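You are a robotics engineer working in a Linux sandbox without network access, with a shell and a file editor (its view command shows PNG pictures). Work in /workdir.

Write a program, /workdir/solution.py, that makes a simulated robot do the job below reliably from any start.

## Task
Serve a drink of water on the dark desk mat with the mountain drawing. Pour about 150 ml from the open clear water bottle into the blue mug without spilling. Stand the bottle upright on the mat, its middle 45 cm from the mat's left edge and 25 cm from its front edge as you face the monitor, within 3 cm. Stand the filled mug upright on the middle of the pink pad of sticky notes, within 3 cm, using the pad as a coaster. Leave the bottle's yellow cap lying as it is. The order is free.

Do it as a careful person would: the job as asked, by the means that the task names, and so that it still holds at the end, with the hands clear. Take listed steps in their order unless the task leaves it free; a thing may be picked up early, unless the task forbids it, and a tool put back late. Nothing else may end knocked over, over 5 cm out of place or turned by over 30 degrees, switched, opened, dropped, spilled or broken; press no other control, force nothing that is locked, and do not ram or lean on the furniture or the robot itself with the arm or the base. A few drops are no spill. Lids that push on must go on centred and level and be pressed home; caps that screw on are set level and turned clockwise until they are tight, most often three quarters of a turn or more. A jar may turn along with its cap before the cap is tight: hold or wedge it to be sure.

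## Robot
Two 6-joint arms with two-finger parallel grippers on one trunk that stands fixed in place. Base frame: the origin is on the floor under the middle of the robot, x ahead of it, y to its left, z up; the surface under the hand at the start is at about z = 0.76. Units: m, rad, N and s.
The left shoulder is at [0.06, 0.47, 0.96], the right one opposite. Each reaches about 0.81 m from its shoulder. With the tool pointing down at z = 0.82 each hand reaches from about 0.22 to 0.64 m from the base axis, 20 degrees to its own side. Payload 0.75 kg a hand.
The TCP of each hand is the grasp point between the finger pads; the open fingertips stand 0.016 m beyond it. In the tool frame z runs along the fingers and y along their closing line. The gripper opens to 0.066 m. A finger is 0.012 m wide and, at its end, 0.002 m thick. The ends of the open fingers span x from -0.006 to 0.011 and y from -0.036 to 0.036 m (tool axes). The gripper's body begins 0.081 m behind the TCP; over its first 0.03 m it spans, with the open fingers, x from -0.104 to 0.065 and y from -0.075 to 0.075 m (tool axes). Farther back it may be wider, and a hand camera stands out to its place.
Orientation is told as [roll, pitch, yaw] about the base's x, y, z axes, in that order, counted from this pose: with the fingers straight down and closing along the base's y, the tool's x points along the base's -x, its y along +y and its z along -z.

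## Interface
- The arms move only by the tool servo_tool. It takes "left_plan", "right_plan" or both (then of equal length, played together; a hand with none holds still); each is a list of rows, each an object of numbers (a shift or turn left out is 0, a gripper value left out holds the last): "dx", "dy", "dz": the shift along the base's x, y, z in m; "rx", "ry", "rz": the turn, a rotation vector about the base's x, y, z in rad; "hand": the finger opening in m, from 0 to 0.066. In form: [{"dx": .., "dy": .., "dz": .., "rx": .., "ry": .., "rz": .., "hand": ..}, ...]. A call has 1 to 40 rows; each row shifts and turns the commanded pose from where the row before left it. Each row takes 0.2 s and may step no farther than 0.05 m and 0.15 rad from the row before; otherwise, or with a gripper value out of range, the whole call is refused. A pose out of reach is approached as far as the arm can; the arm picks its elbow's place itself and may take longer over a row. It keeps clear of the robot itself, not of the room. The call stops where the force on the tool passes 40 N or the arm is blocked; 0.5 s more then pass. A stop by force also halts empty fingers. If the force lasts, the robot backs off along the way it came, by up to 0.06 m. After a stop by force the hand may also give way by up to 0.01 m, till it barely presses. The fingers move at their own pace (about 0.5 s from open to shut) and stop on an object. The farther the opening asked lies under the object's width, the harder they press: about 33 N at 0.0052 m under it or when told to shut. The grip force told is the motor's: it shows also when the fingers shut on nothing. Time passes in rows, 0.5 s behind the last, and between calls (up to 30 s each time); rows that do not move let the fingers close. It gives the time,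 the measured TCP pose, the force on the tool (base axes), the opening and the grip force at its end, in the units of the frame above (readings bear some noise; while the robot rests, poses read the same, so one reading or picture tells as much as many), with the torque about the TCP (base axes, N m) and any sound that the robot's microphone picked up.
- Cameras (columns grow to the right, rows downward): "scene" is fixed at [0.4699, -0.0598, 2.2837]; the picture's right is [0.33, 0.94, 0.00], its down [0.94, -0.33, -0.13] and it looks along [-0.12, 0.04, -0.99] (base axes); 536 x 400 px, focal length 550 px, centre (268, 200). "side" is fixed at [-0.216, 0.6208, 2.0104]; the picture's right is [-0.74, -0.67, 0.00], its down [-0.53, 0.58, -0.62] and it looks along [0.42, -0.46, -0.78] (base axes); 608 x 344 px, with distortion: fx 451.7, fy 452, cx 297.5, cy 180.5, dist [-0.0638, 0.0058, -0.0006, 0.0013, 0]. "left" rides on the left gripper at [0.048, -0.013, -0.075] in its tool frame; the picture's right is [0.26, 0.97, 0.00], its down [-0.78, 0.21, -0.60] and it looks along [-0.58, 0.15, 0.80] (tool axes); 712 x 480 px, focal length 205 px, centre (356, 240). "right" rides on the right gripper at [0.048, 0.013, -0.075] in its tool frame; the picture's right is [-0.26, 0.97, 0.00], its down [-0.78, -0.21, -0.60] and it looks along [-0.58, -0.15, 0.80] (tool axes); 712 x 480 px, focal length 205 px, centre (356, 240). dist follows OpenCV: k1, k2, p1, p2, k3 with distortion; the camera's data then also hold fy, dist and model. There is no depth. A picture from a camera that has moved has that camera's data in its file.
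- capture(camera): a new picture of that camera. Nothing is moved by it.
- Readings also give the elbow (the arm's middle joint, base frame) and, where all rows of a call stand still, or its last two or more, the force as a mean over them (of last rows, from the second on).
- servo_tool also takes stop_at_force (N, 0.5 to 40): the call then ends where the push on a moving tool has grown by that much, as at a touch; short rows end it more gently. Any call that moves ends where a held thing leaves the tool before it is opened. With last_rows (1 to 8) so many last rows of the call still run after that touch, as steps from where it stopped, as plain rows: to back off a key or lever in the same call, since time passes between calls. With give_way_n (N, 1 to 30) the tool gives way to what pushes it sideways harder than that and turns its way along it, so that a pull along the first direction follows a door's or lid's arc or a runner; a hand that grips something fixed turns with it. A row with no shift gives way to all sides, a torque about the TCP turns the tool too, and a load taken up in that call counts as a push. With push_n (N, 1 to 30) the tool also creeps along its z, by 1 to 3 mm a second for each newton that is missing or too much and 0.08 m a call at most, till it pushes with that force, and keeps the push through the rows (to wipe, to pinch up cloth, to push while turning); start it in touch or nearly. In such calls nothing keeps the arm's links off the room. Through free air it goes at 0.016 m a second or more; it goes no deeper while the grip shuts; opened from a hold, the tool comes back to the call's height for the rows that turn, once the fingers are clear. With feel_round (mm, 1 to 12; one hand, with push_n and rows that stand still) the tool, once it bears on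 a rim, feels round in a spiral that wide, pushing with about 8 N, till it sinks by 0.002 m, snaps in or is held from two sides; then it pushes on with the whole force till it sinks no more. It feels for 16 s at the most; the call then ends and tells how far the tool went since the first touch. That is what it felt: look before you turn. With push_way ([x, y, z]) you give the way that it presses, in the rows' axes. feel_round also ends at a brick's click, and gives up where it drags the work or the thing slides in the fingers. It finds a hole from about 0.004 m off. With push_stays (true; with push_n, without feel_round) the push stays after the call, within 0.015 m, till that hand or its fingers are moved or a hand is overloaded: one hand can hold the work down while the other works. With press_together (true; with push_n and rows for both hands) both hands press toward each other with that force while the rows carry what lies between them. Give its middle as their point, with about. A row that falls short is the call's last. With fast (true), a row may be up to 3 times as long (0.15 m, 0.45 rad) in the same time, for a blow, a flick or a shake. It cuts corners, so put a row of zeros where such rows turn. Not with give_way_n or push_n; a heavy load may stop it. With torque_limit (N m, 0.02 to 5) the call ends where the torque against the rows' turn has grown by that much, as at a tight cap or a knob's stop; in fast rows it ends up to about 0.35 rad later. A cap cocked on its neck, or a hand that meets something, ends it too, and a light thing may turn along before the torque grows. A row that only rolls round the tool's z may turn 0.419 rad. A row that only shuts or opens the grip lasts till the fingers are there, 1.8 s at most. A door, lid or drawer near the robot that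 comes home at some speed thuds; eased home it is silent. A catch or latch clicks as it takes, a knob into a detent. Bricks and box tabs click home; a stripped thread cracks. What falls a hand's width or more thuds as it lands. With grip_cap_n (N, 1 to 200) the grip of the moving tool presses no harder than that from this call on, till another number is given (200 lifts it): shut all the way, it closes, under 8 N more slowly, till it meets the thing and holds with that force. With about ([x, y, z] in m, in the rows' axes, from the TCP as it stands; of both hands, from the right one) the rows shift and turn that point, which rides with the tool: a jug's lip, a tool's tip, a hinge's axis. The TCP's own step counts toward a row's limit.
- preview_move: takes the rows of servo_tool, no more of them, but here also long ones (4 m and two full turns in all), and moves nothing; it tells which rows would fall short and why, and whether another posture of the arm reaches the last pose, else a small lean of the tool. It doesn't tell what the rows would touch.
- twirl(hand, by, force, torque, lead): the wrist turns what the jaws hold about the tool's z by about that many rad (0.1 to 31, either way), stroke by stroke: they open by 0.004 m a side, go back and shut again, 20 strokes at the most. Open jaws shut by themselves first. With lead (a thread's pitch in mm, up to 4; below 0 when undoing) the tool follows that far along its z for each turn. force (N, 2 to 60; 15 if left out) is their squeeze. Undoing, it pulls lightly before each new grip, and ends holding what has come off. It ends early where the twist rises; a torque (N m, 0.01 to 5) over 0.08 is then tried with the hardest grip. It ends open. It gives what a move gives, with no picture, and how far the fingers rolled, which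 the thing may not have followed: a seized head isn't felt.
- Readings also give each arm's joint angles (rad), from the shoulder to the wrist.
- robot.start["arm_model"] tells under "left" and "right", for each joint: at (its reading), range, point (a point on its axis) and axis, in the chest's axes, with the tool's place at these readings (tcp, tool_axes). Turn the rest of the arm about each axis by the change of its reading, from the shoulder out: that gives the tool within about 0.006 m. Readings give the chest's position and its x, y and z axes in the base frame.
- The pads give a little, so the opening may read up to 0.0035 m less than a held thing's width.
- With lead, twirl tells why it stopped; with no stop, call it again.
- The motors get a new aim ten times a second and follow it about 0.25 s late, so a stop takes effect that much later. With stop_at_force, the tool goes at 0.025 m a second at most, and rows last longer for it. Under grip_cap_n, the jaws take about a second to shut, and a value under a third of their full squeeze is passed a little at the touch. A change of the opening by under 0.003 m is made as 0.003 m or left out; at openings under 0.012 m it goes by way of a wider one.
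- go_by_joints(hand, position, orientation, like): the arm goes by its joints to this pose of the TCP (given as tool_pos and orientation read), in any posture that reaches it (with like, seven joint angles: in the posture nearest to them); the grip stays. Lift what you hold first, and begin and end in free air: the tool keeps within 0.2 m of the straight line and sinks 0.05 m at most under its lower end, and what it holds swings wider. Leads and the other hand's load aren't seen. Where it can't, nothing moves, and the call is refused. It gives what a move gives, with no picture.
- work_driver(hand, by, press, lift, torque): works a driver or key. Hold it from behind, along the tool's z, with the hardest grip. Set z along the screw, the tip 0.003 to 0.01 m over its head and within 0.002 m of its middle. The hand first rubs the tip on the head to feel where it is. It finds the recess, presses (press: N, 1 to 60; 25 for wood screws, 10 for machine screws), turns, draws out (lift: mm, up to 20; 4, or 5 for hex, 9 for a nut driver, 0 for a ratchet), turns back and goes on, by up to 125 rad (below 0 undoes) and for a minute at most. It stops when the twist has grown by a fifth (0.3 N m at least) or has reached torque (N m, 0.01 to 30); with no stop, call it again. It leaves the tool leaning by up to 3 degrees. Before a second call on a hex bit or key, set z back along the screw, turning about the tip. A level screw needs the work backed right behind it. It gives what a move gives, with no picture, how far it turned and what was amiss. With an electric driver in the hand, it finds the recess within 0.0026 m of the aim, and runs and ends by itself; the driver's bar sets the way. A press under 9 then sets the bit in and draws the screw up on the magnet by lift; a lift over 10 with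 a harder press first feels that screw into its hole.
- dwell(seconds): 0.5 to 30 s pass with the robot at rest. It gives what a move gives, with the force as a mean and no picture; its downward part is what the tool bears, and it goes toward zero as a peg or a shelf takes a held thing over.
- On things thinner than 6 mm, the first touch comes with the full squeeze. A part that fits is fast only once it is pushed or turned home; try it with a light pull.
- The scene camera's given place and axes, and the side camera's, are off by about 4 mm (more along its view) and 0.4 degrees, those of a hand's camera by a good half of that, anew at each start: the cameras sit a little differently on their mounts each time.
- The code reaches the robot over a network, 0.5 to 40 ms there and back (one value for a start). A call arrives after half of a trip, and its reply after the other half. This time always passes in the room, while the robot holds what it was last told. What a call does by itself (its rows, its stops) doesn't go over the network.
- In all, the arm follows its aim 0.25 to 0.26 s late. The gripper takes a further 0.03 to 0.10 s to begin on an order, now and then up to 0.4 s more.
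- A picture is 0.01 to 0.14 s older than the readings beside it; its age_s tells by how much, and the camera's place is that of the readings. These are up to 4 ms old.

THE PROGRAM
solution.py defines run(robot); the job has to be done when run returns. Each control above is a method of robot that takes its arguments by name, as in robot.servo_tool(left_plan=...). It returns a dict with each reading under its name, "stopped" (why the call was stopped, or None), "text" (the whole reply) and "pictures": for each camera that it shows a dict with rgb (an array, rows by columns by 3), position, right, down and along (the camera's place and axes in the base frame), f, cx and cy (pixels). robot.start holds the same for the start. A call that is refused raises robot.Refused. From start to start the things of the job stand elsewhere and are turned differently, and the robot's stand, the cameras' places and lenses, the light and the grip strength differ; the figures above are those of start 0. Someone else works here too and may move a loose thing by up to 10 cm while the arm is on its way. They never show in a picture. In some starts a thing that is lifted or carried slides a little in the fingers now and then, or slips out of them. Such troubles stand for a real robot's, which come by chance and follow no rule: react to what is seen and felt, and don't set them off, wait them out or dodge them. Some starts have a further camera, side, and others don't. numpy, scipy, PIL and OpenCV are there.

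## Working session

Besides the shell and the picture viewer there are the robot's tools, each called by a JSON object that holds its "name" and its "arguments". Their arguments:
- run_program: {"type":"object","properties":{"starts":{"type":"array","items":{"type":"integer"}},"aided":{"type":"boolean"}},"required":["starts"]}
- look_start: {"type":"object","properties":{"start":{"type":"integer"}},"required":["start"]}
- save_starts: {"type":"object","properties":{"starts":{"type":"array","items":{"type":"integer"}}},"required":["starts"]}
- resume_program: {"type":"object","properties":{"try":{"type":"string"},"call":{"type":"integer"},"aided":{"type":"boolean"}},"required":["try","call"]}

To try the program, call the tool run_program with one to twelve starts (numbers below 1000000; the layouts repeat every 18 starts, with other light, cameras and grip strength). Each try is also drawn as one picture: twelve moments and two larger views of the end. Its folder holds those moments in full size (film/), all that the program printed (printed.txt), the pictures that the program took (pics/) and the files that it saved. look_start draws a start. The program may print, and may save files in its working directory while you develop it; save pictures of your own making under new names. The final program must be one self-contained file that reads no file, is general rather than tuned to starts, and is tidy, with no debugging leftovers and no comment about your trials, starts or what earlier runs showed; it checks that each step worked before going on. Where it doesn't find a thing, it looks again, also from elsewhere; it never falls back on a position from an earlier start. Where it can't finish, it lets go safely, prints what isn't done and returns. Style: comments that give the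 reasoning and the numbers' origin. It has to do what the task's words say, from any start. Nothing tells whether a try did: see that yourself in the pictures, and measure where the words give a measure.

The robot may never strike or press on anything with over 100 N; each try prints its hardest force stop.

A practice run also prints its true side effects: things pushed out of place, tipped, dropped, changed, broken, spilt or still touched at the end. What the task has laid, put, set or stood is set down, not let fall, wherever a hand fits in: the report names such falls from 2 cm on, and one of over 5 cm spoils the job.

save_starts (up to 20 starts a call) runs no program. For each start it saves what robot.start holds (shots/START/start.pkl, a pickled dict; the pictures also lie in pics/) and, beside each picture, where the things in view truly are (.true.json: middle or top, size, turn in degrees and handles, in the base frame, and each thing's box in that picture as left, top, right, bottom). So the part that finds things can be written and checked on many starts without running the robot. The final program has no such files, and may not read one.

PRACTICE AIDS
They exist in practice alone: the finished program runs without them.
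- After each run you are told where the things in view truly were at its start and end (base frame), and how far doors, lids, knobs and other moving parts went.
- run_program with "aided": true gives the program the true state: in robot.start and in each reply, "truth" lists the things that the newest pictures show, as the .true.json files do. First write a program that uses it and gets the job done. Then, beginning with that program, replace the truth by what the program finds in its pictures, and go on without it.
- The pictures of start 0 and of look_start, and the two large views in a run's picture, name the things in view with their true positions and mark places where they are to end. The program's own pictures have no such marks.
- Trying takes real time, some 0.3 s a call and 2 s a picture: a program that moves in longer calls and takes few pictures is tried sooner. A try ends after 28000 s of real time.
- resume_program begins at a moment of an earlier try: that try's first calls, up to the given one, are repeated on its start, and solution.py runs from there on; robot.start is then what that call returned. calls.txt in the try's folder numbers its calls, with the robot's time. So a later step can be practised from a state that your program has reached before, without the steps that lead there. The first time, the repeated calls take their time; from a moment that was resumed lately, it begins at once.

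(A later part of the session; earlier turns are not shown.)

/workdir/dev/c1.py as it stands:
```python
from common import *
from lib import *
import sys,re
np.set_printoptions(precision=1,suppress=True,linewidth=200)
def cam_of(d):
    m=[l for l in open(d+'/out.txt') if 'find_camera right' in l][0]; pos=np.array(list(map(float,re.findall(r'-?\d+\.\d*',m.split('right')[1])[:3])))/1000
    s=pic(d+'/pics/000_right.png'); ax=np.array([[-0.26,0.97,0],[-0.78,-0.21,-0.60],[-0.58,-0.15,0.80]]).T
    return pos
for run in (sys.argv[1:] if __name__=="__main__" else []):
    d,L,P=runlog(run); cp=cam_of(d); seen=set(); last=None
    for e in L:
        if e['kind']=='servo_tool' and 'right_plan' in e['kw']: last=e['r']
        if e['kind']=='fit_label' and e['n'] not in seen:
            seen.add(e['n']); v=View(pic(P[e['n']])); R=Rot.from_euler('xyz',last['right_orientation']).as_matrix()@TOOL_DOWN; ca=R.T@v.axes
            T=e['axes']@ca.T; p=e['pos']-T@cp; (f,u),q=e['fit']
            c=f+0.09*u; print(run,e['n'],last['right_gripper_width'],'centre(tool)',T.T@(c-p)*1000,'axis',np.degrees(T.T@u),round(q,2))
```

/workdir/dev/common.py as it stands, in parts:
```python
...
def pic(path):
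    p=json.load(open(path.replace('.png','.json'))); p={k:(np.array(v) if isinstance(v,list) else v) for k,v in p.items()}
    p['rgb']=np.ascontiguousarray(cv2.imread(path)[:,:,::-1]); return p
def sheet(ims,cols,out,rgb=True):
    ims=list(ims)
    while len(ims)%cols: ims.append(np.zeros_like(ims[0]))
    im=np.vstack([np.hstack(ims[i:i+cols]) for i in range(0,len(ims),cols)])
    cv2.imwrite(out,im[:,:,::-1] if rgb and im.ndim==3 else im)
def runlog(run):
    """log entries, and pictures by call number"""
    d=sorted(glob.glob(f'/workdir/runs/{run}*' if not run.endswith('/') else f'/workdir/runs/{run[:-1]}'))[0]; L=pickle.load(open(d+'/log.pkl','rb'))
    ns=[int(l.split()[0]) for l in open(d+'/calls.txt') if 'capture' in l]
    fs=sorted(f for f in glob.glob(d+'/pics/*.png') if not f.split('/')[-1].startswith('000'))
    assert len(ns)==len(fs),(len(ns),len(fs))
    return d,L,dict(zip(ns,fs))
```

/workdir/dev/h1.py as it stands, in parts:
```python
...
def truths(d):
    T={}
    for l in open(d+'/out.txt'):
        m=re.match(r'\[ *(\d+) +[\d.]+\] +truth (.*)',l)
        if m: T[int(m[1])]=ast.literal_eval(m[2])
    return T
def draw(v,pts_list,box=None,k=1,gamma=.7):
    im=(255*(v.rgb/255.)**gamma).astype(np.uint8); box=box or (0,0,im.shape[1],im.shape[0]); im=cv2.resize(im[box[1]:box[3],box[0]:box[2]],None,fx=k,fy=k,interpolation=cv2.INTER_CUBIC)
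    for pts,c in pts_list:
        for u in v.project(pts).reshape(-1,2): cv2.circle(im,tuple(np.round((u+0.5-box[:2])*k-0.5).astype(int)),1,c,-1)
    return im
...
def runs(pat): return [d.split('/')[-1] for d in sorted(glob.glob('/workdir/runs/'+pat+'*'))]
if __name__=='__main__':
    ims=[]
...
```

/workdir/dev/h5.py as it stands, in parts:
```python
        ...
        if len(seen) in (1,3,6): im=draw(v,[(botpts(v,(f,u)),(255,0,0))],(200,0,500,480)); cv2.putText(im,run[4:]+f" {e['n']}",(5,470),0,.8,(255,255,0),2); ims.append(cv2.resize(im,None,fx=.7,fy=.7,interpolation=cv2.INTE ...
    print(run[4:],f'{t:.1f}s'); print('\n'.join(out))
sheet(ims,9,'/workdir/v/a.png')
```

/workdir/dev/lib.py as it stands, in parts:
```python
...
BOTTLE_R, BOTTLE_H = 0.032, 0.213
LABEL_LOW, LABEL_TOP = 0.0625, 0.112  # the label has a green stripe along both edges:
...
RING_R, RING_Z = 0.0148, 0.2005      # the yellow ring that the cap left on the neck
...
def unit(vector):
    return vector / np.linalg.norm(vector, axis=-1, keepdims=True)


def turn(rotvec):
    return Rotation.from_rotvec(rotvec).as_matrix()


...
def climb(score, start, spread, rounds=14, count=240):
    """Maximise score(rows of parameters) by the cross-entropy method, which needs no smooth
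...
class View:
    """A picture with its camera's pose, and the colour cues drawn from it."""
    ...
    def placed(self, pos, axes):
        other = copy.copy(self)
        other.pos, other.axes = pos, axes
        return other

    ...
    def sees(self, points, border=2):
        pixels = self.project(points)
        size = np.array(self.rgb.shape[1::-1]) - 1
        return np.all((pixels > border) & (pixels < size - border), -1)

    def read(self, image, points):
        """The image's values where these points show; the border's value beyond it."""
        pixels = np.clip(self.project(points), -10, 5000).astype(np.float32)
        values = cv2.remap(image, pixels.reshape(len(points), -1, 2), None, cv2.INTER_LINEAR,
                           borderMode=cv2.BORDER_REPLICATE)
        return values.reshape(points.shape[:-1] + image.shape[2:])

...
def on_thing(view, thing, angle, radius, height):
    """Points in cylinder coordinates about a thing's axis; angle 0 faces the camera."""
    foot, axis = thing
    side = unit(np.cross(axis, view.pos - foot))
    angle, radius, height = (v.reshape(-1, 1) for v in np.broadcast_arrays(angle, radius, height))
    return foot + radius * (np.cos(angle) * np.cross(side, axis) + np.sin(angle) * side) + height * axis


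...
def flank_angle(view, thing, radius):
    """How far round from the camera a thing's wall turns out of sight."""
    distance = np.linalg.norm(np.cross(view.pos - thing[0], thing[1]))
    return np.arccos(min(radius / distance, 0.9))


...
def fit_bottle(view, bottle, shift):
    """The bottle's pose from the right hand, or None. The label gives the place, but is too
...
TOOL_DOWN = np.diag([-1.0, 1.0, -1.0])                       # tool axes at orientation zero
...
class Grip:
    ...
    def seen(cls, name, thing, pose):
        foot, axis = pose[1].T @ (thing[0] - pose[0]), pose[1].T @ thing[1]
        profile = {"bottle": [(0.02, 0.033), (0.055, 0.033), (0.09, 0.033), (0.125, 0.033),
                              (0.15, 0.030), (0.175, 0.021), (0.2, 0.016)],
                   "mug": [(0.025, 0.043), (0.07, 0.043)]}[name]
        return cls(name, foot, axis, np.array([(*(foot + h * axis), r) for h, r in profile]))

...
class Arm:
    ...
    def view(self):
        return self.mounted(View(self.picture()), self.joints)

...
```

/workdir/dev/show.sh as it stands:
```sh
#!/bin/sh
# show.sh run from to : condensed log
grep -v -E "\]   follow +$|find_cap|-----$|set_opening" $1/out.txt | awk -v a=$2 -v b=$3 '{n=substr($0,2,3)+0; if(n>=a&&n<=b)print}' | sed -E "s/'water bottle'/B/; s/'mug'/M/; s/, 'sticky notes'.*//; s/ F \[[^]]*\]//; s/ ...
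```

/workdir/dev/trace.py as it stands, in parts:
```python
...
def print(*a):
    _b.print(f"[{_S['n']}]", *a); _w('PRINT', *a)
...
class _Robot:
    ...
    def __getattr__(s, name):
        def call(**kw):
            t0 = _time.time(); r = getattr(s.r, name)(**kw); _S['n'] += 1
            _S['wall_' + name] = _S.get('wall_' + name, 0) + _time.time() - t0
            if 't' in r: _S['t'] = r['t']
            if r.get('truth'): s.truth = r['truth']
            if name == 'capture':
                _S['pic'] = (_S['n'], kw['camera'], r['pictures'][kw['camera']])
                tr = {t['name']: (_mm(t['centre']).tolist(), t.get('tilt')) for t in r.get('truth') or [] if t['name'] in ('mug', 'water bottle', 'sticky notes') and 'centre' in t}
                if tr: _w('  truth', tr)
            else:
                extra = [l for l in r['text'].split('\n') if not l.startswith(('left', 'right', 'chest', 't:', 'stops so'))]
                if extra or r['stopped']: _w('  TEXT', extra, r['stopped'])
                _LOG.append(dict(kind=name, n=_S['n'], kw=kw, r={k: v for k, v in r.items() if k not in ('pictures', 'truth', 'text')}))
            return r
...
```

View /workdir/v/a.png

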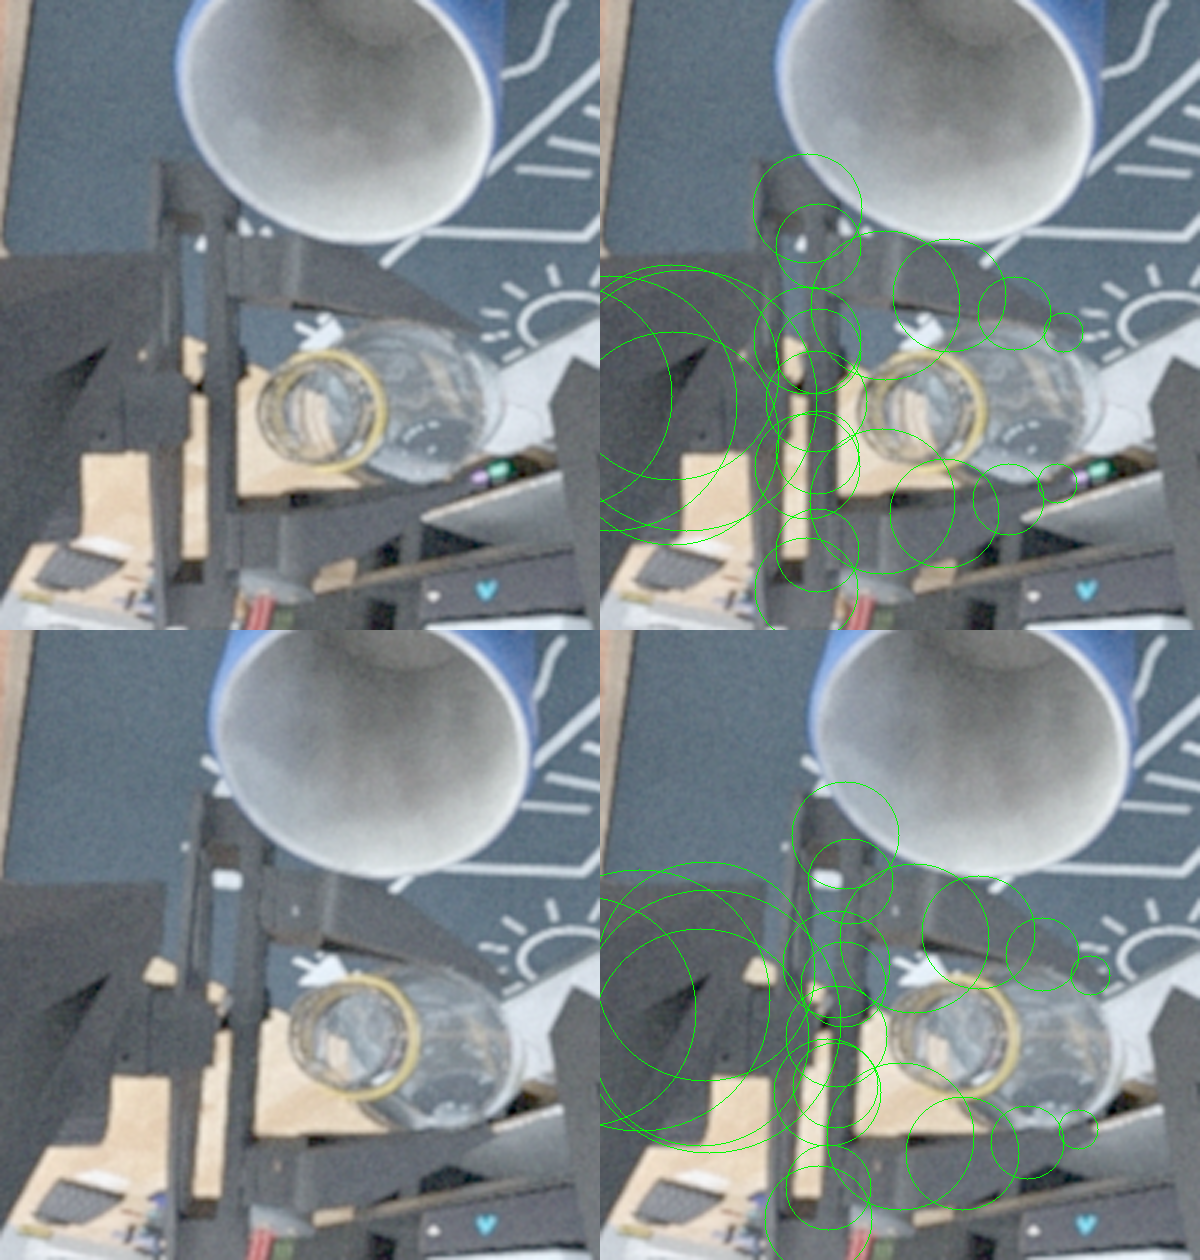

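```bash
cd /workdir && dev/show.sh runs/008_start14 30 135 | grep -v -E "find_bottle|follow load|locate span|plan_route" | cut -c1-170 | sed 's/ sl \[.*//' | awk '{n=substr($0,2,3)+0; if(n<78||n>118||(/truth|water/&&n%6==0))print}'
```

```text
[ 33 36.4] move left to [315.2 1.8 933. ] err(tool) [-2.5 1.2 8.7] rot [0.5 0.5 0.4] w 0.0299
[ 34 40.9] move left to [ 240. 550. 1060.] err(tool) [ -3. -1.1 -15.7] rot [-0.7 -0.9 0.1] w 0.0299
[ 35 40.9] truth {B: ([501, -203, 870], 0), M: ([351, 15, 821], 0)
[ 35 40.9] find_pad [355.1 -1.7 763. ] q 0.23 
[ 35 40.9] find_mug [350.8 -1.4 763. ] q 0.67 
[ 35 40.9] fit_rim [350.5 -1.1 763. ] q 0.70 
[ 35 40.9] find_mug [352.5 -3.1 773. ] q 0.68 
[ 35 40.9] fit_rim [351.9 -2.3 773. ] q 0.63 
[ 35 40.9] find_handle 93.0 
[ 35 40.9] serve az 58.0 watch [342.8 35.5 964.9] [-57. 60. 0.]
[ 37 45.2] move left to [312.6 189.6 998.4] err(tool) [ 4.2 -0.3 3.8] rot [-0.9 1.1 -0.5] w 0.0660
[ 38 45.2] truth {B: ([501, -203, 870], 0), M: ([351, 15, 821], 0)
[ 38 45.2] find_pad [ 727.2 -499.8 763. ] q 0.51 
[ 38 45.2] PRINT The pad now stands at [ 0.7 -0.5].
[ 38 45.2] find_mug [350.8 -1.4 763. ] q 0.68 
[ 38 45.2] fit_rim [350.5 -1. 763. ] q 0.74 
[ 39 45.2] truth {B: ([501, -203, 870], 0), M: ([351, 15, 821], 0)
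[ 39 45.2] correct left offs [ 2.2 -0.6 -0.4 -3. 1.6 1. ] q [-49.9 86.8 103.3 3.3 51.3 -0.5] 
[ 40 47.8] move left to [342.8 35.5 964.9] err(tool) [2.6 1. 6.2] rot [-0.3 0.3 0.3] w 0.0660
[ 41 47.8] truth {B: ([501, -203, 870], 0), M: ([351, 15, 821], 0)
[ 41 47.8] correct left offs [ 1.7 -0.1 -0. -3.1 1.8 0.6] q [-59.2 63.8 83.4 3.3 38.9 -1. ] 
[ 41 47.8] find_mug [351.9 -2.3 773. ] q 0.80 
[ 41 47.8] fit_rim [352.4 -3.1 773. ] q 0.81 
[ 41 47.8] fit_rim [352.4 -3.1 773. ] q 0.81 
[ 43 54.4] move right to [ 404.9 -406.9 979.1] err(tool) [ 4.3 2. -2.8] rot [-0. 0.4 -0.3] w 0.0660
[ 44 54.4] truth {B: ([501, -203, 870], 0), M: ([351, 15, 821], 0)
[ 44 54.4] find_pad [ 722.8 -496.6 763. ] q 0.48 
[ 44 54.4] find_mug [350.8 -1.4 763. ] q 0.65 
[ 44 54.4] fit_rim [350.5 -1.1 763. ] q 0.70 
[ 45 56.4] move right to [ 385.7 -274. 902. ] err(tool) [-1.7 0.9 0.4] rot [-0.4 0. 0.3] w 0.0660
[ 46 56.4] truth {B: ([501, -203, 870], 0), M: ([351, 15, 821], 0)
[ 46 56.4] find_pad [ 722.9 -496.7 763. ] q 0.48 
[ 46 56.4] find_mug [350.8 -1.4 763. ] q 0.67 
[ 46 56.4] fit_rim [350.6 -1. 763. ] q 0.68 
[ 47 56.4] truth {B: ([501, -203, 870], 0), M: ([351, 15, 821], 0)
[ 47 56.4] fit_bottle foot [ 489.3 -196.1 764.9] dlabel [-9.1 5.9 1.9] lean [ 1.5 -0.9] q 0.38/0.18 (1.2s)
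[ 47 56.4] correct right offs [-0.7 -1.8 0. -3.3 -3.8 -0.9] q [ 29.4 68.4 143.1 0.6 -58.5 0.2] 
[ 48 59.5] move right to [ 441.3 -240.3 856.5] err(tool) [ 2.9 -1.1 -2.1] rot [ 0.2 -0. 0.1] w 0.0660
[ 49 59.5] truth {B: ([501, -203, 870], 0), M: ([351, 15, 821], 0)
[ 49 59.5] fit_bottle foot [ 500.9 -205.1 759.3] dlabel [ 0.2 -0.7 -3.7] lean [0.1 0.6] q 0.31/0.35 (1.2s)
[ 49 59.5] correct right offs [-0.7 -1.3 0.1 -3.3 -3.8 -0.4] q [ 31.6 53.4 130.2 3.2 -59.8 1. ] 
[ 50 62] move right to [ 464.4 -226.4 853. ] err(tool) [1.8 1.4 0.2] rot [-0.3 0. 0. ] w 0.0660
[ 51 62] truth {B: ([501, -203, 870], 0), M: ([351, 15, 821], 0)
[ 51 62] fit_bottle foot [ 502.3 -204.5 762.3] dlabel [ 1. -1.2 -0.7] lean [-0.3 -0. ] q 0.25/0.37 (1.3s)
[ 51 62] correct right offs [-0.4 -0.9 0.2 -3.1 -3.2 -0.3] q [ 31.8 50.7 123.8 2.9 -55.8 0.6] 
[ 52 64.2] move right to [ 475.5 -219.6 853. ] err(tool) [ 1.9 -1.4 -0.2] rot [ 0.3 0.1 -0.2] w 0.0660
[ 53 64.2] truth {B: ([501, -203, 870], 0), M: ([351, 15, 821], 0)
[ 53 64.2] fit_bottle foot [ 501.5 -203.9 762.6] dlabel [ 0.5 -0.5 -0.4] lean [-0.1 0. ] q 0.25/0.35 (1.3s)
[ 53 64.2] correct right offs [-0.3 -0.7 0.3 -2.9 -2.9 -0.2] q [ 31.3 49.5 121.1 3.1 -54.5 0. ] 
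[ 54 66.4] move right to [ 487.5 -212.4 853. ] err(tool) [-0.5 0.3 -0.5] rot [-0.2 0.1 -0. ] w 0.0660
[ 55 66.4] truth {B: ([502, -202, 870], 0), M: ([351, 15, 821], 0)
[ 55 66.4] fit_bottle foot [ 502.6 -203.8 763. ] dlabel [1.7 0.1 0. ] lean [-0.1 0.3] q 0.21/0.35 (1.2s)
[ 56 68.6] move right to [ 498.6 -206.6 853. ] err(tool) [ 0.8 -0.6 -0.4] rot [-0.2 -0. 0.2] w 0.0660
[ 57 68.6] truth {B: ([503, -203, 870], 0), M: ([351, 15, 821], 0)
[ 57 68.6] fit_bottle foot [ 503.9 -203.3 762.4] dlabel [ 1.1 -0.4 -0.6] lean [-0.2 -0.2] q 0.20/0.33 (1.3s)
[ 58 70.8] move right to [ 508.3 -201.8 852.4] err(tool) [0.4 0.1 1.4] rot [ 0. 0.1 -0. ] w 0.0660
[ 59 70.8] truth {B: ([503, -203, 870], 0), M: ([351, 15, 821], 0)
[ 59 70.8] fit_bottle foot [ 504.5 -204.4 762. ] dlabel [ 0.3 -0.8 -0.5] lean [-0.3 -0. ] q 0.21/0.24 (1.3s)
[ 60 73.5] take right width 0.0561 foot(tool) [89. 0.9 16.4] 
[ 61 74.8] move right to [ 510.8 -201.1 882.2] err(tool) [9.5 0.6 0.2] rot [-0. 1.3 0.2] w 0.0561
[ 62 74.8] truth {B: ([499, -203, 891], 1), M: ([351, 15, 821], 0)
[ 62 74.8] fit_bottle foot [ 516.3 -204.9 785.2] dlabel [6.1 0.8 1.8] lean [-5.4 0.3] q 0.22/0.26 (1.4s)
[ 63 77.3] move right to [ 505.1 -201.8 880.2] err(tool) [-0. 1.5 -1.2] rot [-0.4 -0. 0.1] w 0.0561
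[ 64 77.3] truth {B: ([494, -202, 900], 5), M: ([351, 15, 821], 0)
[ 64 77.3] find_pad [ 723. -496.7 763. ] q 0.48 
[ 64 77.3] find_mug [350.8 -1.4 763. ] q 0.67 
[ 64 77.3] fit_rim [350.4 -1.1 763. ] q 0.64 
[ 65 77.3] truth {B: ([494, -202, 900], 5), M: ([351, 15, 821], 0)
[ 65 77.3] correct left offs [ 1.6 -0.7 -0.9 -3.3 1.7 0.8] q [-59.2 63.8 83.4 3.3 38.9 -1. ] 
[ 65 77.3] find_mug [351.9 -2.3 773. ] q 0.84 
[ 65 77.3] fit_rim [352.4 -3.2 773. ] q 0.84 
[ 65 77.3] fit_rim [352.4 -3.2 773. ] q 0.82 
[ 66 80.4] move right to [476.5 -78.4 888.2] err(tool) [ 1.1 -2.8 0.1] rot [ 0. -0.2 0.7] w 0.0561
[ 67 80.4] truth {B: ([475, -83, 909], 4), M: ([351, 15, 821], 0)
[ 67 80.4] fit_bottle foot [513.5 -91.9 799. ] dlabel [20. -3.2 -1.1] lean [-9.1 3.8] q 0.31/0.10 (1.5s)
[ 68 86.3] move right to [445.3 -68.3 863.7] err(tool) [-0.5 -0.6 -1. ] rot [-2. -0.5 -0.8] w 0.0561
[ 69 86.3] truth {B: ([427, -64, 879], 45), M: ([351, 15, 821], 0)
[ 69 86.3] fit_rim [352.9 -3.4 773. ] q 0.85 
[ 69 86.3] fit_ring d [ 1. -4.2 2.3] q 0.40 
[ 69 86.3] water_in_mug None 
[ 70 87] move right to [445.3 -66.5 862.6] err(tool) [-1.3 -0.3 0. ] rot [ 0. -0.1 -0. ] w 0.0561
[ 71 87] truth {B: ([427, -60, 877], 45), M: ([351, 15, 821], 0)
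[ 71 87] fit_rim [353. -3.5 773. ] q 0.90 
[ 71 87] fit_ring d [-1.5 -0.2 2.2] q 0.43 
[ 71 87] water_in_mug None 
[ 72 87.8] move right to [446.7 -66.8 859.7] err(tool) [-0.8 0.6 0.1] rot [-0.1 -0.3 0.2] w 0.0561
[ 73 87.8] truth {B: ([427, -60, 873], 46), M: ([351, 15, 821], 0)
[ 73 87.8] fit_rim [353. -3.4 773. ] q 0.96 
[ 73 87.8] fit_ring d [-1.6 0.6 2. ] q 0.39 
[ 73 87.8] water_in_mug None 
[ 74 88.6] move right to [448.1 -67.5 857.1] err(tool) [-0.2 0.3 0.2] rot [-0.3 -0.2 -0.3] w 0.0561
[ 75 88.6] truth {B: ([429, -61, 870], 48), M: ([351, 15, 821], 0)
[ 75 88.6] fit_rim [353. -3.5 773. ] q 0.95 
[ 75 88.6] fit_ring d [-1.2 1.1 1. ] q 0.37 
[ 75 88.6] water_in_mug None 
[ 76 89.3] move right to [449.4 -68.5 855.2] err(tool) [ 0.4 -0.9 0.1] rot [0.2 0.1 0.1] w 0.0561
[ 77 89.3] truth {B: ([431, -63, 868], 49), M: ([351, 15, 821], 0)
[ 77 89.3] fit_rim [353.1 -3.5 773. ] q 0.94 
[ 77 89.3] fit_ring d [-0.5 0.2 0.6] q 0.42 
[ 77 89.3] water_in_mug None 
[119 105.9] truth {B: ([449, -77, 871], 75), M: ([351, 15, 821], 0)
[119 105.9] fit_rim [353.6 -3.8 773. ] q 0.82 
[119 105.9] fit_ring d [-1.7 1.5 1.8] q 0.45 
[119 105.9] water_in_mug None 
[120 106.6] move right to [471. -85.9 868.6] err(tool) [0.6 0.8 1. ] rot [-0.1 -0.3 -0.3] w 0.0561
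[121 106.6] truth {B: ([451, -78, 873], 76), M: ([351, 15, 821], 0)
[121 106.6] fit_rim [353.6 -3.8 773. ] q 0.80 
[121 106.6] fit_ring d [-1.2 1.1 1.5] q 0.47 
[121 106.6] water_in_mug None 
[122 107.4] move right to [471.6 -86.5 869.4] err(tool) [ 2.1 0.8 -0.2] rot [-0.1 0.2 0.1] w 0.0561
[123 107.4] truth {B: ([451, -80, 873], 77), M: ([351, 15, 821], 0)
[123 107.4] fit_rim [353.6 -3.9 773. ] q 0.83 
[123 107.4] fit_ring d [-0.7 1. 0.7] q 0.46 
[123 107.4] water_in_mug None 
[124 108.2] move right to [471.9 -87. 870.7] err(tool) [ 0.3 0.4 -0.5] rot [-0.2 -0. 0.1] w 0.0561
[125 108.2] truth {B: ([450, -80, 875], 78), M: ([351, 15, 821], 0)
[125 108.2] fit_rim [353.6 -3.9 773. ] q 0.82 
[125 108.2] fit_ring d [ 0.2 -0.1 0.1] q 0.45 
[125 108.2] water_in_mug None 
[126 109] move right to [471.8 -86.9 872.5] err(tool) [-0.2 0.2 -0.5] rot [-0.1 0.1 -0.2] w 0.0561
[127 109] truth {B: ([450, -79, 876], 79), M: ([351, 15, 821], 0)
[127 109] fit_rim [353.6 -3.9 773. ] q 0.82 
[127 109] fit_ring d [ 0.1 -0.2 0.1] q 0.47 
[127 109] water_in_mug None 
[128 115.3] move right to [457.8 -76.1 892.9] err(tool) [0.5 1.4 2.2] rot [3.9 2.2 1. ] w 0.0561
[128 115.3] PRINT Setback: no water shows in the mug.
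[129 115.3] truth {B: ([456, -77, 914], 14), M: ([351, 15, 821], 0)
[129 115.3] find_pad [ 723. -496.7 763. ] q 0.48 
[129 115.3] find_mug [350.8 -1.4 763. ] q 0.69 
[129 115.3] fit_rim [350.6 -1. 763. ] q 0.69 
[130 115.3] truth {B: ([456, -77, 914], 14), M: ([351, 15, 821], 0)
[130 115.3] fit_bottle foot [478.5 -78.9 799.3] dlabel [0.4 0.7 0.3] lean [-0.5 -0.6] q 0.21/0.24 (1.3s)
[131 118.2] move right to [ 489.8 -101.6 885.8] err(tool) [-7.4 2.3 -3. ] rot [-0.4 -0.9 0.4] w 0.0561
[132 119.5] move right to [ 489.8 -101.6 864.8] err(tool) [-3.2 -0.7 -1.3] rot [ 0.2 -0.5 -0.3] w 0.0561
[133 120.3] move right to [ 489.8 -101.6 864.8] err(tool) [1.8 0.8 0.1] rot [-0.4 0.4 -0.1] w 0.0561
```

View /workdir/runs/008_start14/film.png

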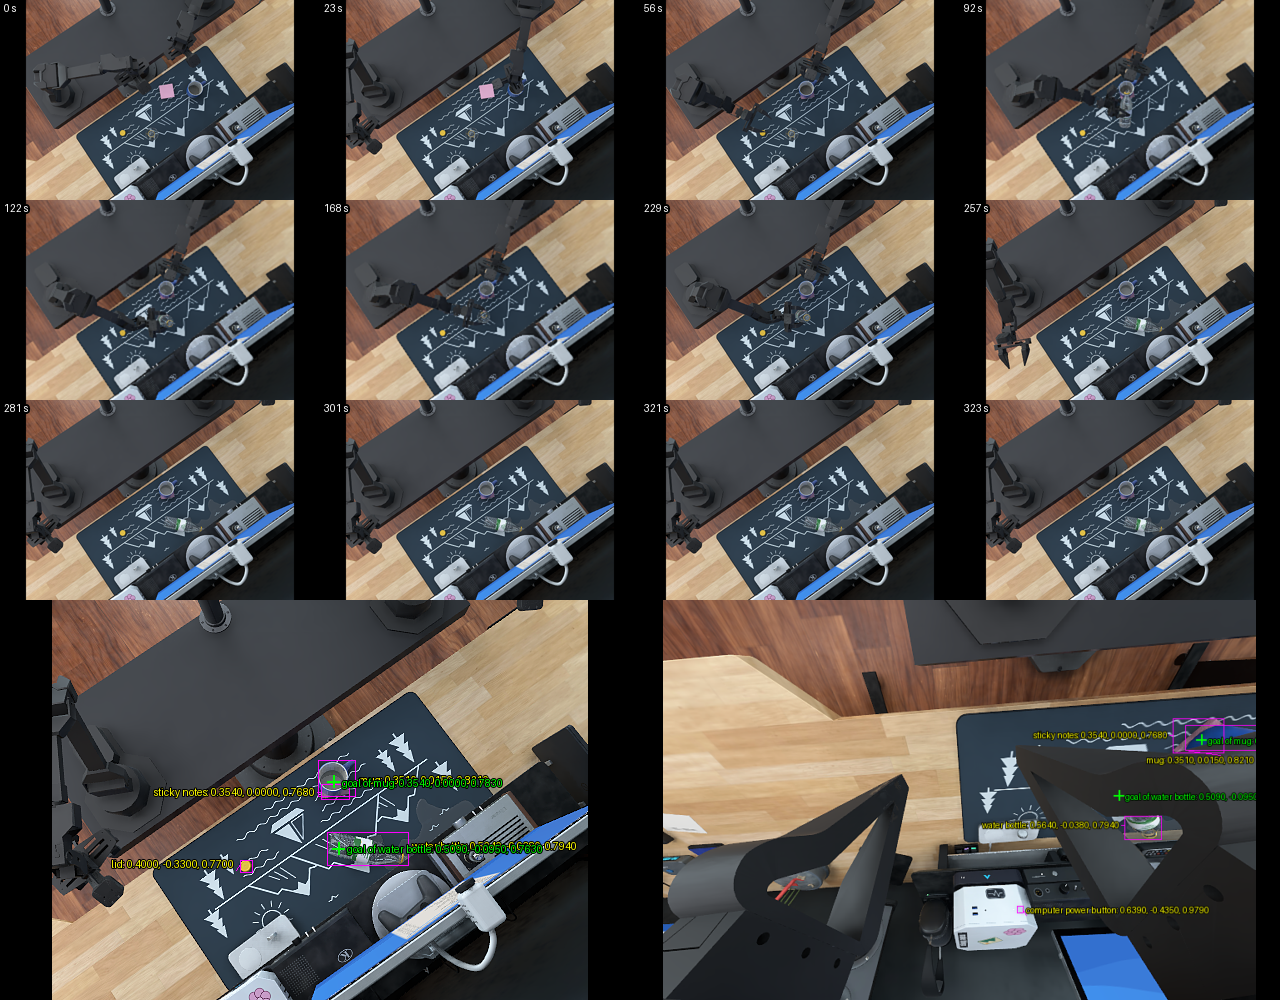

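```bash
cd /workdir/dev && cat > g3.py <<'EOF'
from h1 import *
def botpts(v,b):
    fl=flank_angle(v,b,BOTTLE_R)
    return np.vstack([on_thing(v,b,np.linspace(-fl,fl,20),BOTTLE_R,np.array([[LABEL_LOW],[LABEL_TOP]])),on_thing(v,b,[[-fl],[fl]],BOTTLE_R,np.linspace(0.01,0.13,20)),on_thing(v,b,np.linspace(0,6.28,16),RING_R,RING_Z)])
if __name__=='__main__':
    ims=[]
    for a in sys.argv[1:]:
        run,ns=a.split(':'); d,L,P=runlog(run+'/')
        for n in map(int,ns.split(',')):
            e=[e for e in L if e['kind']=='fit_bottle' and e['n']==n][0]; v=View(pic(P[n])).placed(e['pos'],e['axes'])
            im=draw(v,[(botpts(v,e['start']),(0,255,255))]+([(botpts(v,e['fit']),(255,0,0))] if e['fit'] else []),(190,0,510,480)); cv2.putText(im,run[4:]+f" {n}",(5,470),0,.8,(255,255,0),2); ims.append(im)
    sheet(ims,4,'/workdir/v/a.png')
EOF
python g3.py 008_start14:49,59,62,67 008_start11:63,66,73,112
```

```text
(no output)
```

View /workdir/v/a.png

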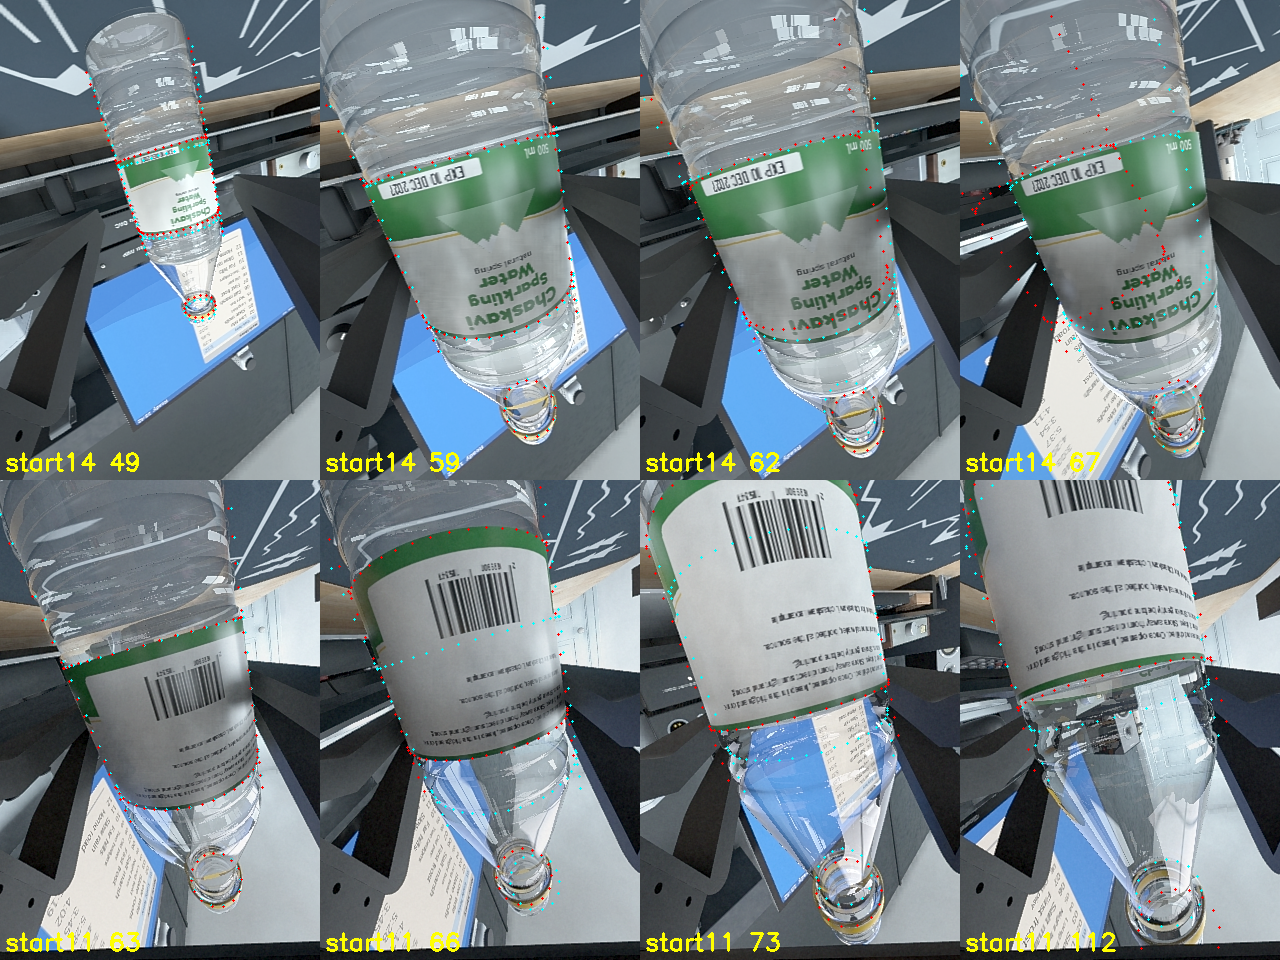

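```bash
cd /workdir/dev && cat > g4.py <<'EOF'
from h1 import *
from c1 import cam_of
from g3 import botpts
import time
def track_label(before, after, bottle):
    foot, axis = bottle
    around = np.linspace(-0.75, 0.75, 28) * flank_angle(before, bottle, BOTTLE_R)
    points = on_thing(before, bottle, around, BOTTLE_R, np.linspace(LABEL_LOW, LABEL_TOP, 28)[:, None])
    moved = lambda at, tries: at @ turn(tries[:, 3:]).transpose(0, 2, 1) + tries[:, None, :3]
    ways = np.eye(6); ways[0,:3] = -axis
    best = np.array([0.012, 0, 0, 0, 0, 0.0])
    for blur, spread in ((4.0, (0.015, 0.0005, 0.001, 0.02, 0.08, 0.01)), (1.5, (0.001, 0.0005, 0.001, 0.02, 0.02, 0.01))):
        detail = lambda view: cv2.GaussianBlur(view.red, (0, 0), blur) - cv2.GaussianBlur(view.red, (0, 0), 2.5 * blur)
        pattern, image = unit(before.read(detail(before), points)), detail(after)
        def score(tries):
            at = moved(points, tries @ ways)
            return unit(after.read(image, at) * after.sees(at) + 1e-6) @ pattern
        best, quality = climb(score, best, spread, 12, 400)
    b = best @ ways
    return (turn(b[3:]) @ foot + b[:3], turn(b[3:]) @ axis), quality, best
def tool_views(run):
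    d,L,P=runlog(run+'/'); T=truths(d); cp=cam_of(d); seen=set()
    for e in L:
        if e['kind']=='servo_tool' and 'right_plan' in e['kw']: last=e['r']
        if e['kind'] not in('fit_label','fit_bottle') or e['n'] in seen: continue
        seen.add(e['n']); v0=View(pic(P[e['n']]))
        R=Rot.from_euler('xyz',last['right_orientation']).as_matrix()@TOOL_DOWN; A=e['axes']@(R.T@v0.axes).T; p=e['pos']-A@cp
        tl=lambda b:(A.T@(b[0]-p),A.T@b[1])
        yield e['n'],last['right_gripper_width']<.064,v0.placed(cp,A.T@e['axes']),tl(e['start']),(p,A),T.get(e['n'],{}).get('water bottle',([0,0,0],-1))
if __name__=='__main__':
  ims=[]
  for run in runs(sys.argv[1]):
    ref=None; out=[]
    for n,held,v,prior,(p,A),tr in tool_views(run):
        if not held: last=(v,prior); ref=None; continue
        if ref is None: ref=(last[0],fit_bottle(last[0],last[1],.004)); ref0=ref[1]
        if ref[1] is None: continue
        t=time.time(); (f,u),q,b=track_label(ref[0],v,ref[1]); t=time.time()-t
        out.append(f"  {n} slide {b[0]*1000:.1f} y {b[1]*1000:.1f} z {b[2]*1000:.1f} rot {np.degrees(b[3:])} q {q:.2f} | maplean {np.degrees((A@u)[:2])} true {tr[1]} dz {(p+A@(f+.107*u))[2]*1000-tr[0][2]:.1f}")
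        if q<float(sys.argv[2]): im=draw(v,[(botpts(v,(f,u)),(255,0,0))],(190,0,510,480)); cv2.putText(im,run[4:]+f" {n}",(5,470),0,.8,(255,255,0),2); ims.append(im)
    print(run[4:],f'{t:.1f}s'); print('\n'.join(out))
  if ims: sheet(ims[:12],4,'/workdir/v/a.png')
EOF
python g4.py 008 0.6
```

```text
start11 0.7s
  66 slide 18.0 y -0.9 z -0.0 rot [-4.  -5.   0.9] q 0.53 | maplean [ 1.7 -4.3] true 4 dz 0.2
  73 slide 35.6 y -1.8 z 2.7 rot [-2.   1.3  1.2] q 0.45 | maplean [3. 4.] true 7 dz -9.0
  112 slide 37.0 y -1.4 z -1.0 rot [ -1.8 -11.8   1.3] q 0.52 | maplean [ 2.4 -2.4] true 6 dz -5.0
start13 0.7s
  66 slide -0.9 y -2.2 z -0.5 rot [ 0.2 -1.2  0.7] q 0.80 | maplean [ 0.8 -1.5] true 1 dz 3.0
  71 slide -1.0 y -2.1 z -0.5 rot [ 0.2 -1.6  0.5] q 0.72 | maplean [-3.3  3.2] true 7 dz 5.6
  149 slide -2.0 y -1.9 z 0.2 rot [-0.6 -2.1  0. ] q 0.70 | maplean [-2.  -0.1] true 3 dz 5.2
start14 0.7s
  62 slide -0.4 y 1.6 z -1.9 rot [-1.2 -2.5 -0.5] q 0.77 | maplean [-1.6 -0.5] true 1 dz 0.0
  67 slide -0.4 y 1.6 z -1.8 rot [-1.1 -2.5 -0.6] q 0.71 | maplean [4.1 0.5] true 4 dz -3.3
  130 slide -0.6 y 1.5 z -1.9 rot [-0.9 -2.9 -0.4] q 0.73 | maplean [13.9 -1.5] true 14 dz -2.8
  170 slide -0.7 y 0.9 z -0.6 rot [ 2.4 -1.7 -0.2] q 0.80 | maplean [-1.2  0.1] true 1 dz -0.3
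  175 slide -0.7 y 0.6 z -0.7 rot [ 3.  -1.7  0. ] q 0.79 | maplean [ 0.2 -1.9] true 1 dz -2.3
  201 slide -1.0 y 0.6 z -0.8 rot [ 3.  -2.   0.1] q 0.79 | maplean [4.9 2.4] true 6 dz -2.2
  231 slide -1.1 y 0.6 z -0.7 rot [ 3.  -1.9  0.1] q 0.78 | maplean [11.9  1.4] true 12 dz -2.5
  249 slide -1.3 y 0.7 z -0.7 rot [ 3.  -2.1  0.2] q 0.79 | maplean [10.3 -0.2] true 10 dz -1.7
start15 0.8s
  62 slide -0.2 y -1.7 z 0.6 rot [0.2 0.  0.1] q 0.74 | maplean [ 0.5 -0.6] true 1 dz 0.5
  69 slide -0.6 y -2.0 z -0.3 rot [ 0.9 -1.1  0.3] q 0.67 | maplean [ 0.4 -0.9] true 1 dz 3.2
  151 slide 4.3 y -2.1 z -7.0 rot [ 2.  -2.   1.8] q 0.58 | maplean [-2.5 -1. ] true 3 dz 1.5
start17 0.8s
  62 slide -0.5 y -0.5 z -0.1 rot [ 0.5 -1.3  0.5] q 0.82 | maplean [ 0.5 -1.1] true 0 dz 2.0
  67 slide -0.5 y -0.3 z -0.1 rot [ 0.5 -1.5  0.3] q 0.77 | maplean [-0.2 -0.7] true 1 dz 3.2
  145 slide -0.8 y 0.6 z -0.2 rot [-1.  -2.  -0.5] q 0.67 | maplean [-1.1 -0.8] true 1 dz 2.6
start19 0.8s
  59 slide -0.3 y 1.3 z -0.2 rot [ 0.1 -1.4 -1. ] q 0.76 | maplean [-1.  1.] true 1 dz 0.5
  64 slide 0.8 y 1.0 z -1.0 rot [ 1.1 -0.1 -0.1] q 0.69 | maplean [ 1.4 -0.4] true 2 dz 1.0
  146 slide 1.4 y 0.7 z -2.3 rot [ 1.3 -1.5  0.2] q 0.70 | maplean [-0.4 -0.2] true 1 dz 1.0
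start20 0.8s
  60 slide -0.4 y -2.4 z -0.7 rot [ 1.2 -1.1  0.9] q 0.63 | maplean [ 0.7 -0.6] true 1 dz 0.0
  65 slide -0.8 y -2.3 z -0.7 rot [-0.2 -1.7  0.9] q 0.63 | maplean [ 0.1 -1.9] true 0 dz 2.5
  153 slide -1.2 y -2.5 z -0.4 rot [-0.7 -1.6  2.2] q 0.63 | maplean [ 1.6 -1.4] true 1 dz 2.2
start26 0.8s
  74 slide -0.7 y -1.5 z -0.0 rot [ 1.2 -1.1  0.9] q 0.74 | maplean [ 0.4 -1.7] true 1 dz 2.0
  81 slide -0.8 y -1.6 z -0.0 rot [ 1.  -1.2  1.1] q 0.71 | maplean [ 0.1 -0.8] true 2 dz 4.7
  159 slide 21.2 y 4.1 z -0.6 rot [-4.7 10.6  3.1] q 0.37 | maplean [10.1  1.1] true 7 dz -7.3
start3 0.8s
  61 slide -0.7 y 0.4 z -0.6 rot [-0.7 -1.4 -0.5] q 0.68 | maplean [-0.8  0.4] true 1 dz -0.2
  66 slide -1.1 y 0.4 z -0.7 rot [-0.7 -2.1 -0.6] q 0.60 | maplean [ 0.9 -2. ] true 1 dz -1.2
  140 slide -2.6 y -0.8 z -2.4 rot [ 5.2 -4.8  1.9] q 0.44 | maplean [-1.5 -3.5] true 1 dz 0.4
start34 0.8s
  82 slide -2.2 y -2.6 z -0.0 rot [-0.2 -2.6  0.8] q 0.75 | maplean [ 1.  -2.2] true 1 dz -0.0
  87 slide -2.4 y -3.1 z 0.1 rot [ 0.5 -2.7  1.6] q 0.70 | maplean [1.  1.4] true 3 dz -5.7
  171 slide -2.4 y -3.4 z -0.1 rot [ 1.3 -2.9  1.8] q 0.72 | maplean [-2.  -1.7] true 2 dz -4.5
start5 0.7s
  59 slide 0.0 y -0.6 z -0.3 rot [ 0.3 -0.7  0.4] q 0.75 | maplean [ 0.9 -0.7] true 1 dz -0.7
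  64 slide 0.1 y -0.7 z -0.4 rot [ 0.1 -0.6  0.5] q 0.69 | maplean [-0.6  0.1] true 1 dz -2.3
  148 slide -0.3 y -0.7 z -0.4 rot [-0.4 -0.9  0.5] q 0.61 | maplean [2.1 1.2] true 2 dz -3.1
start7 0.8s
  70 slide 0.1 y 0.1 z -0.9 rot [-1.4 -1.8 -0.1] q 0.66 | maplean [-0.8 -0.4] true 0 dz 0.8
  75 slide 1.2 y 0.8 z -2.5 rot [-5.3 -1.2 -0.1] q 0.60 | maplean [ 1.9 -1.7] true 2 dz -1.7
  153 slide -2.7 y -0.1 z -2.1 rot [-6.  -7.3 -2.8] q 0.50 | maplean [-0.3 -5.6] true 3 dz -1.6
```

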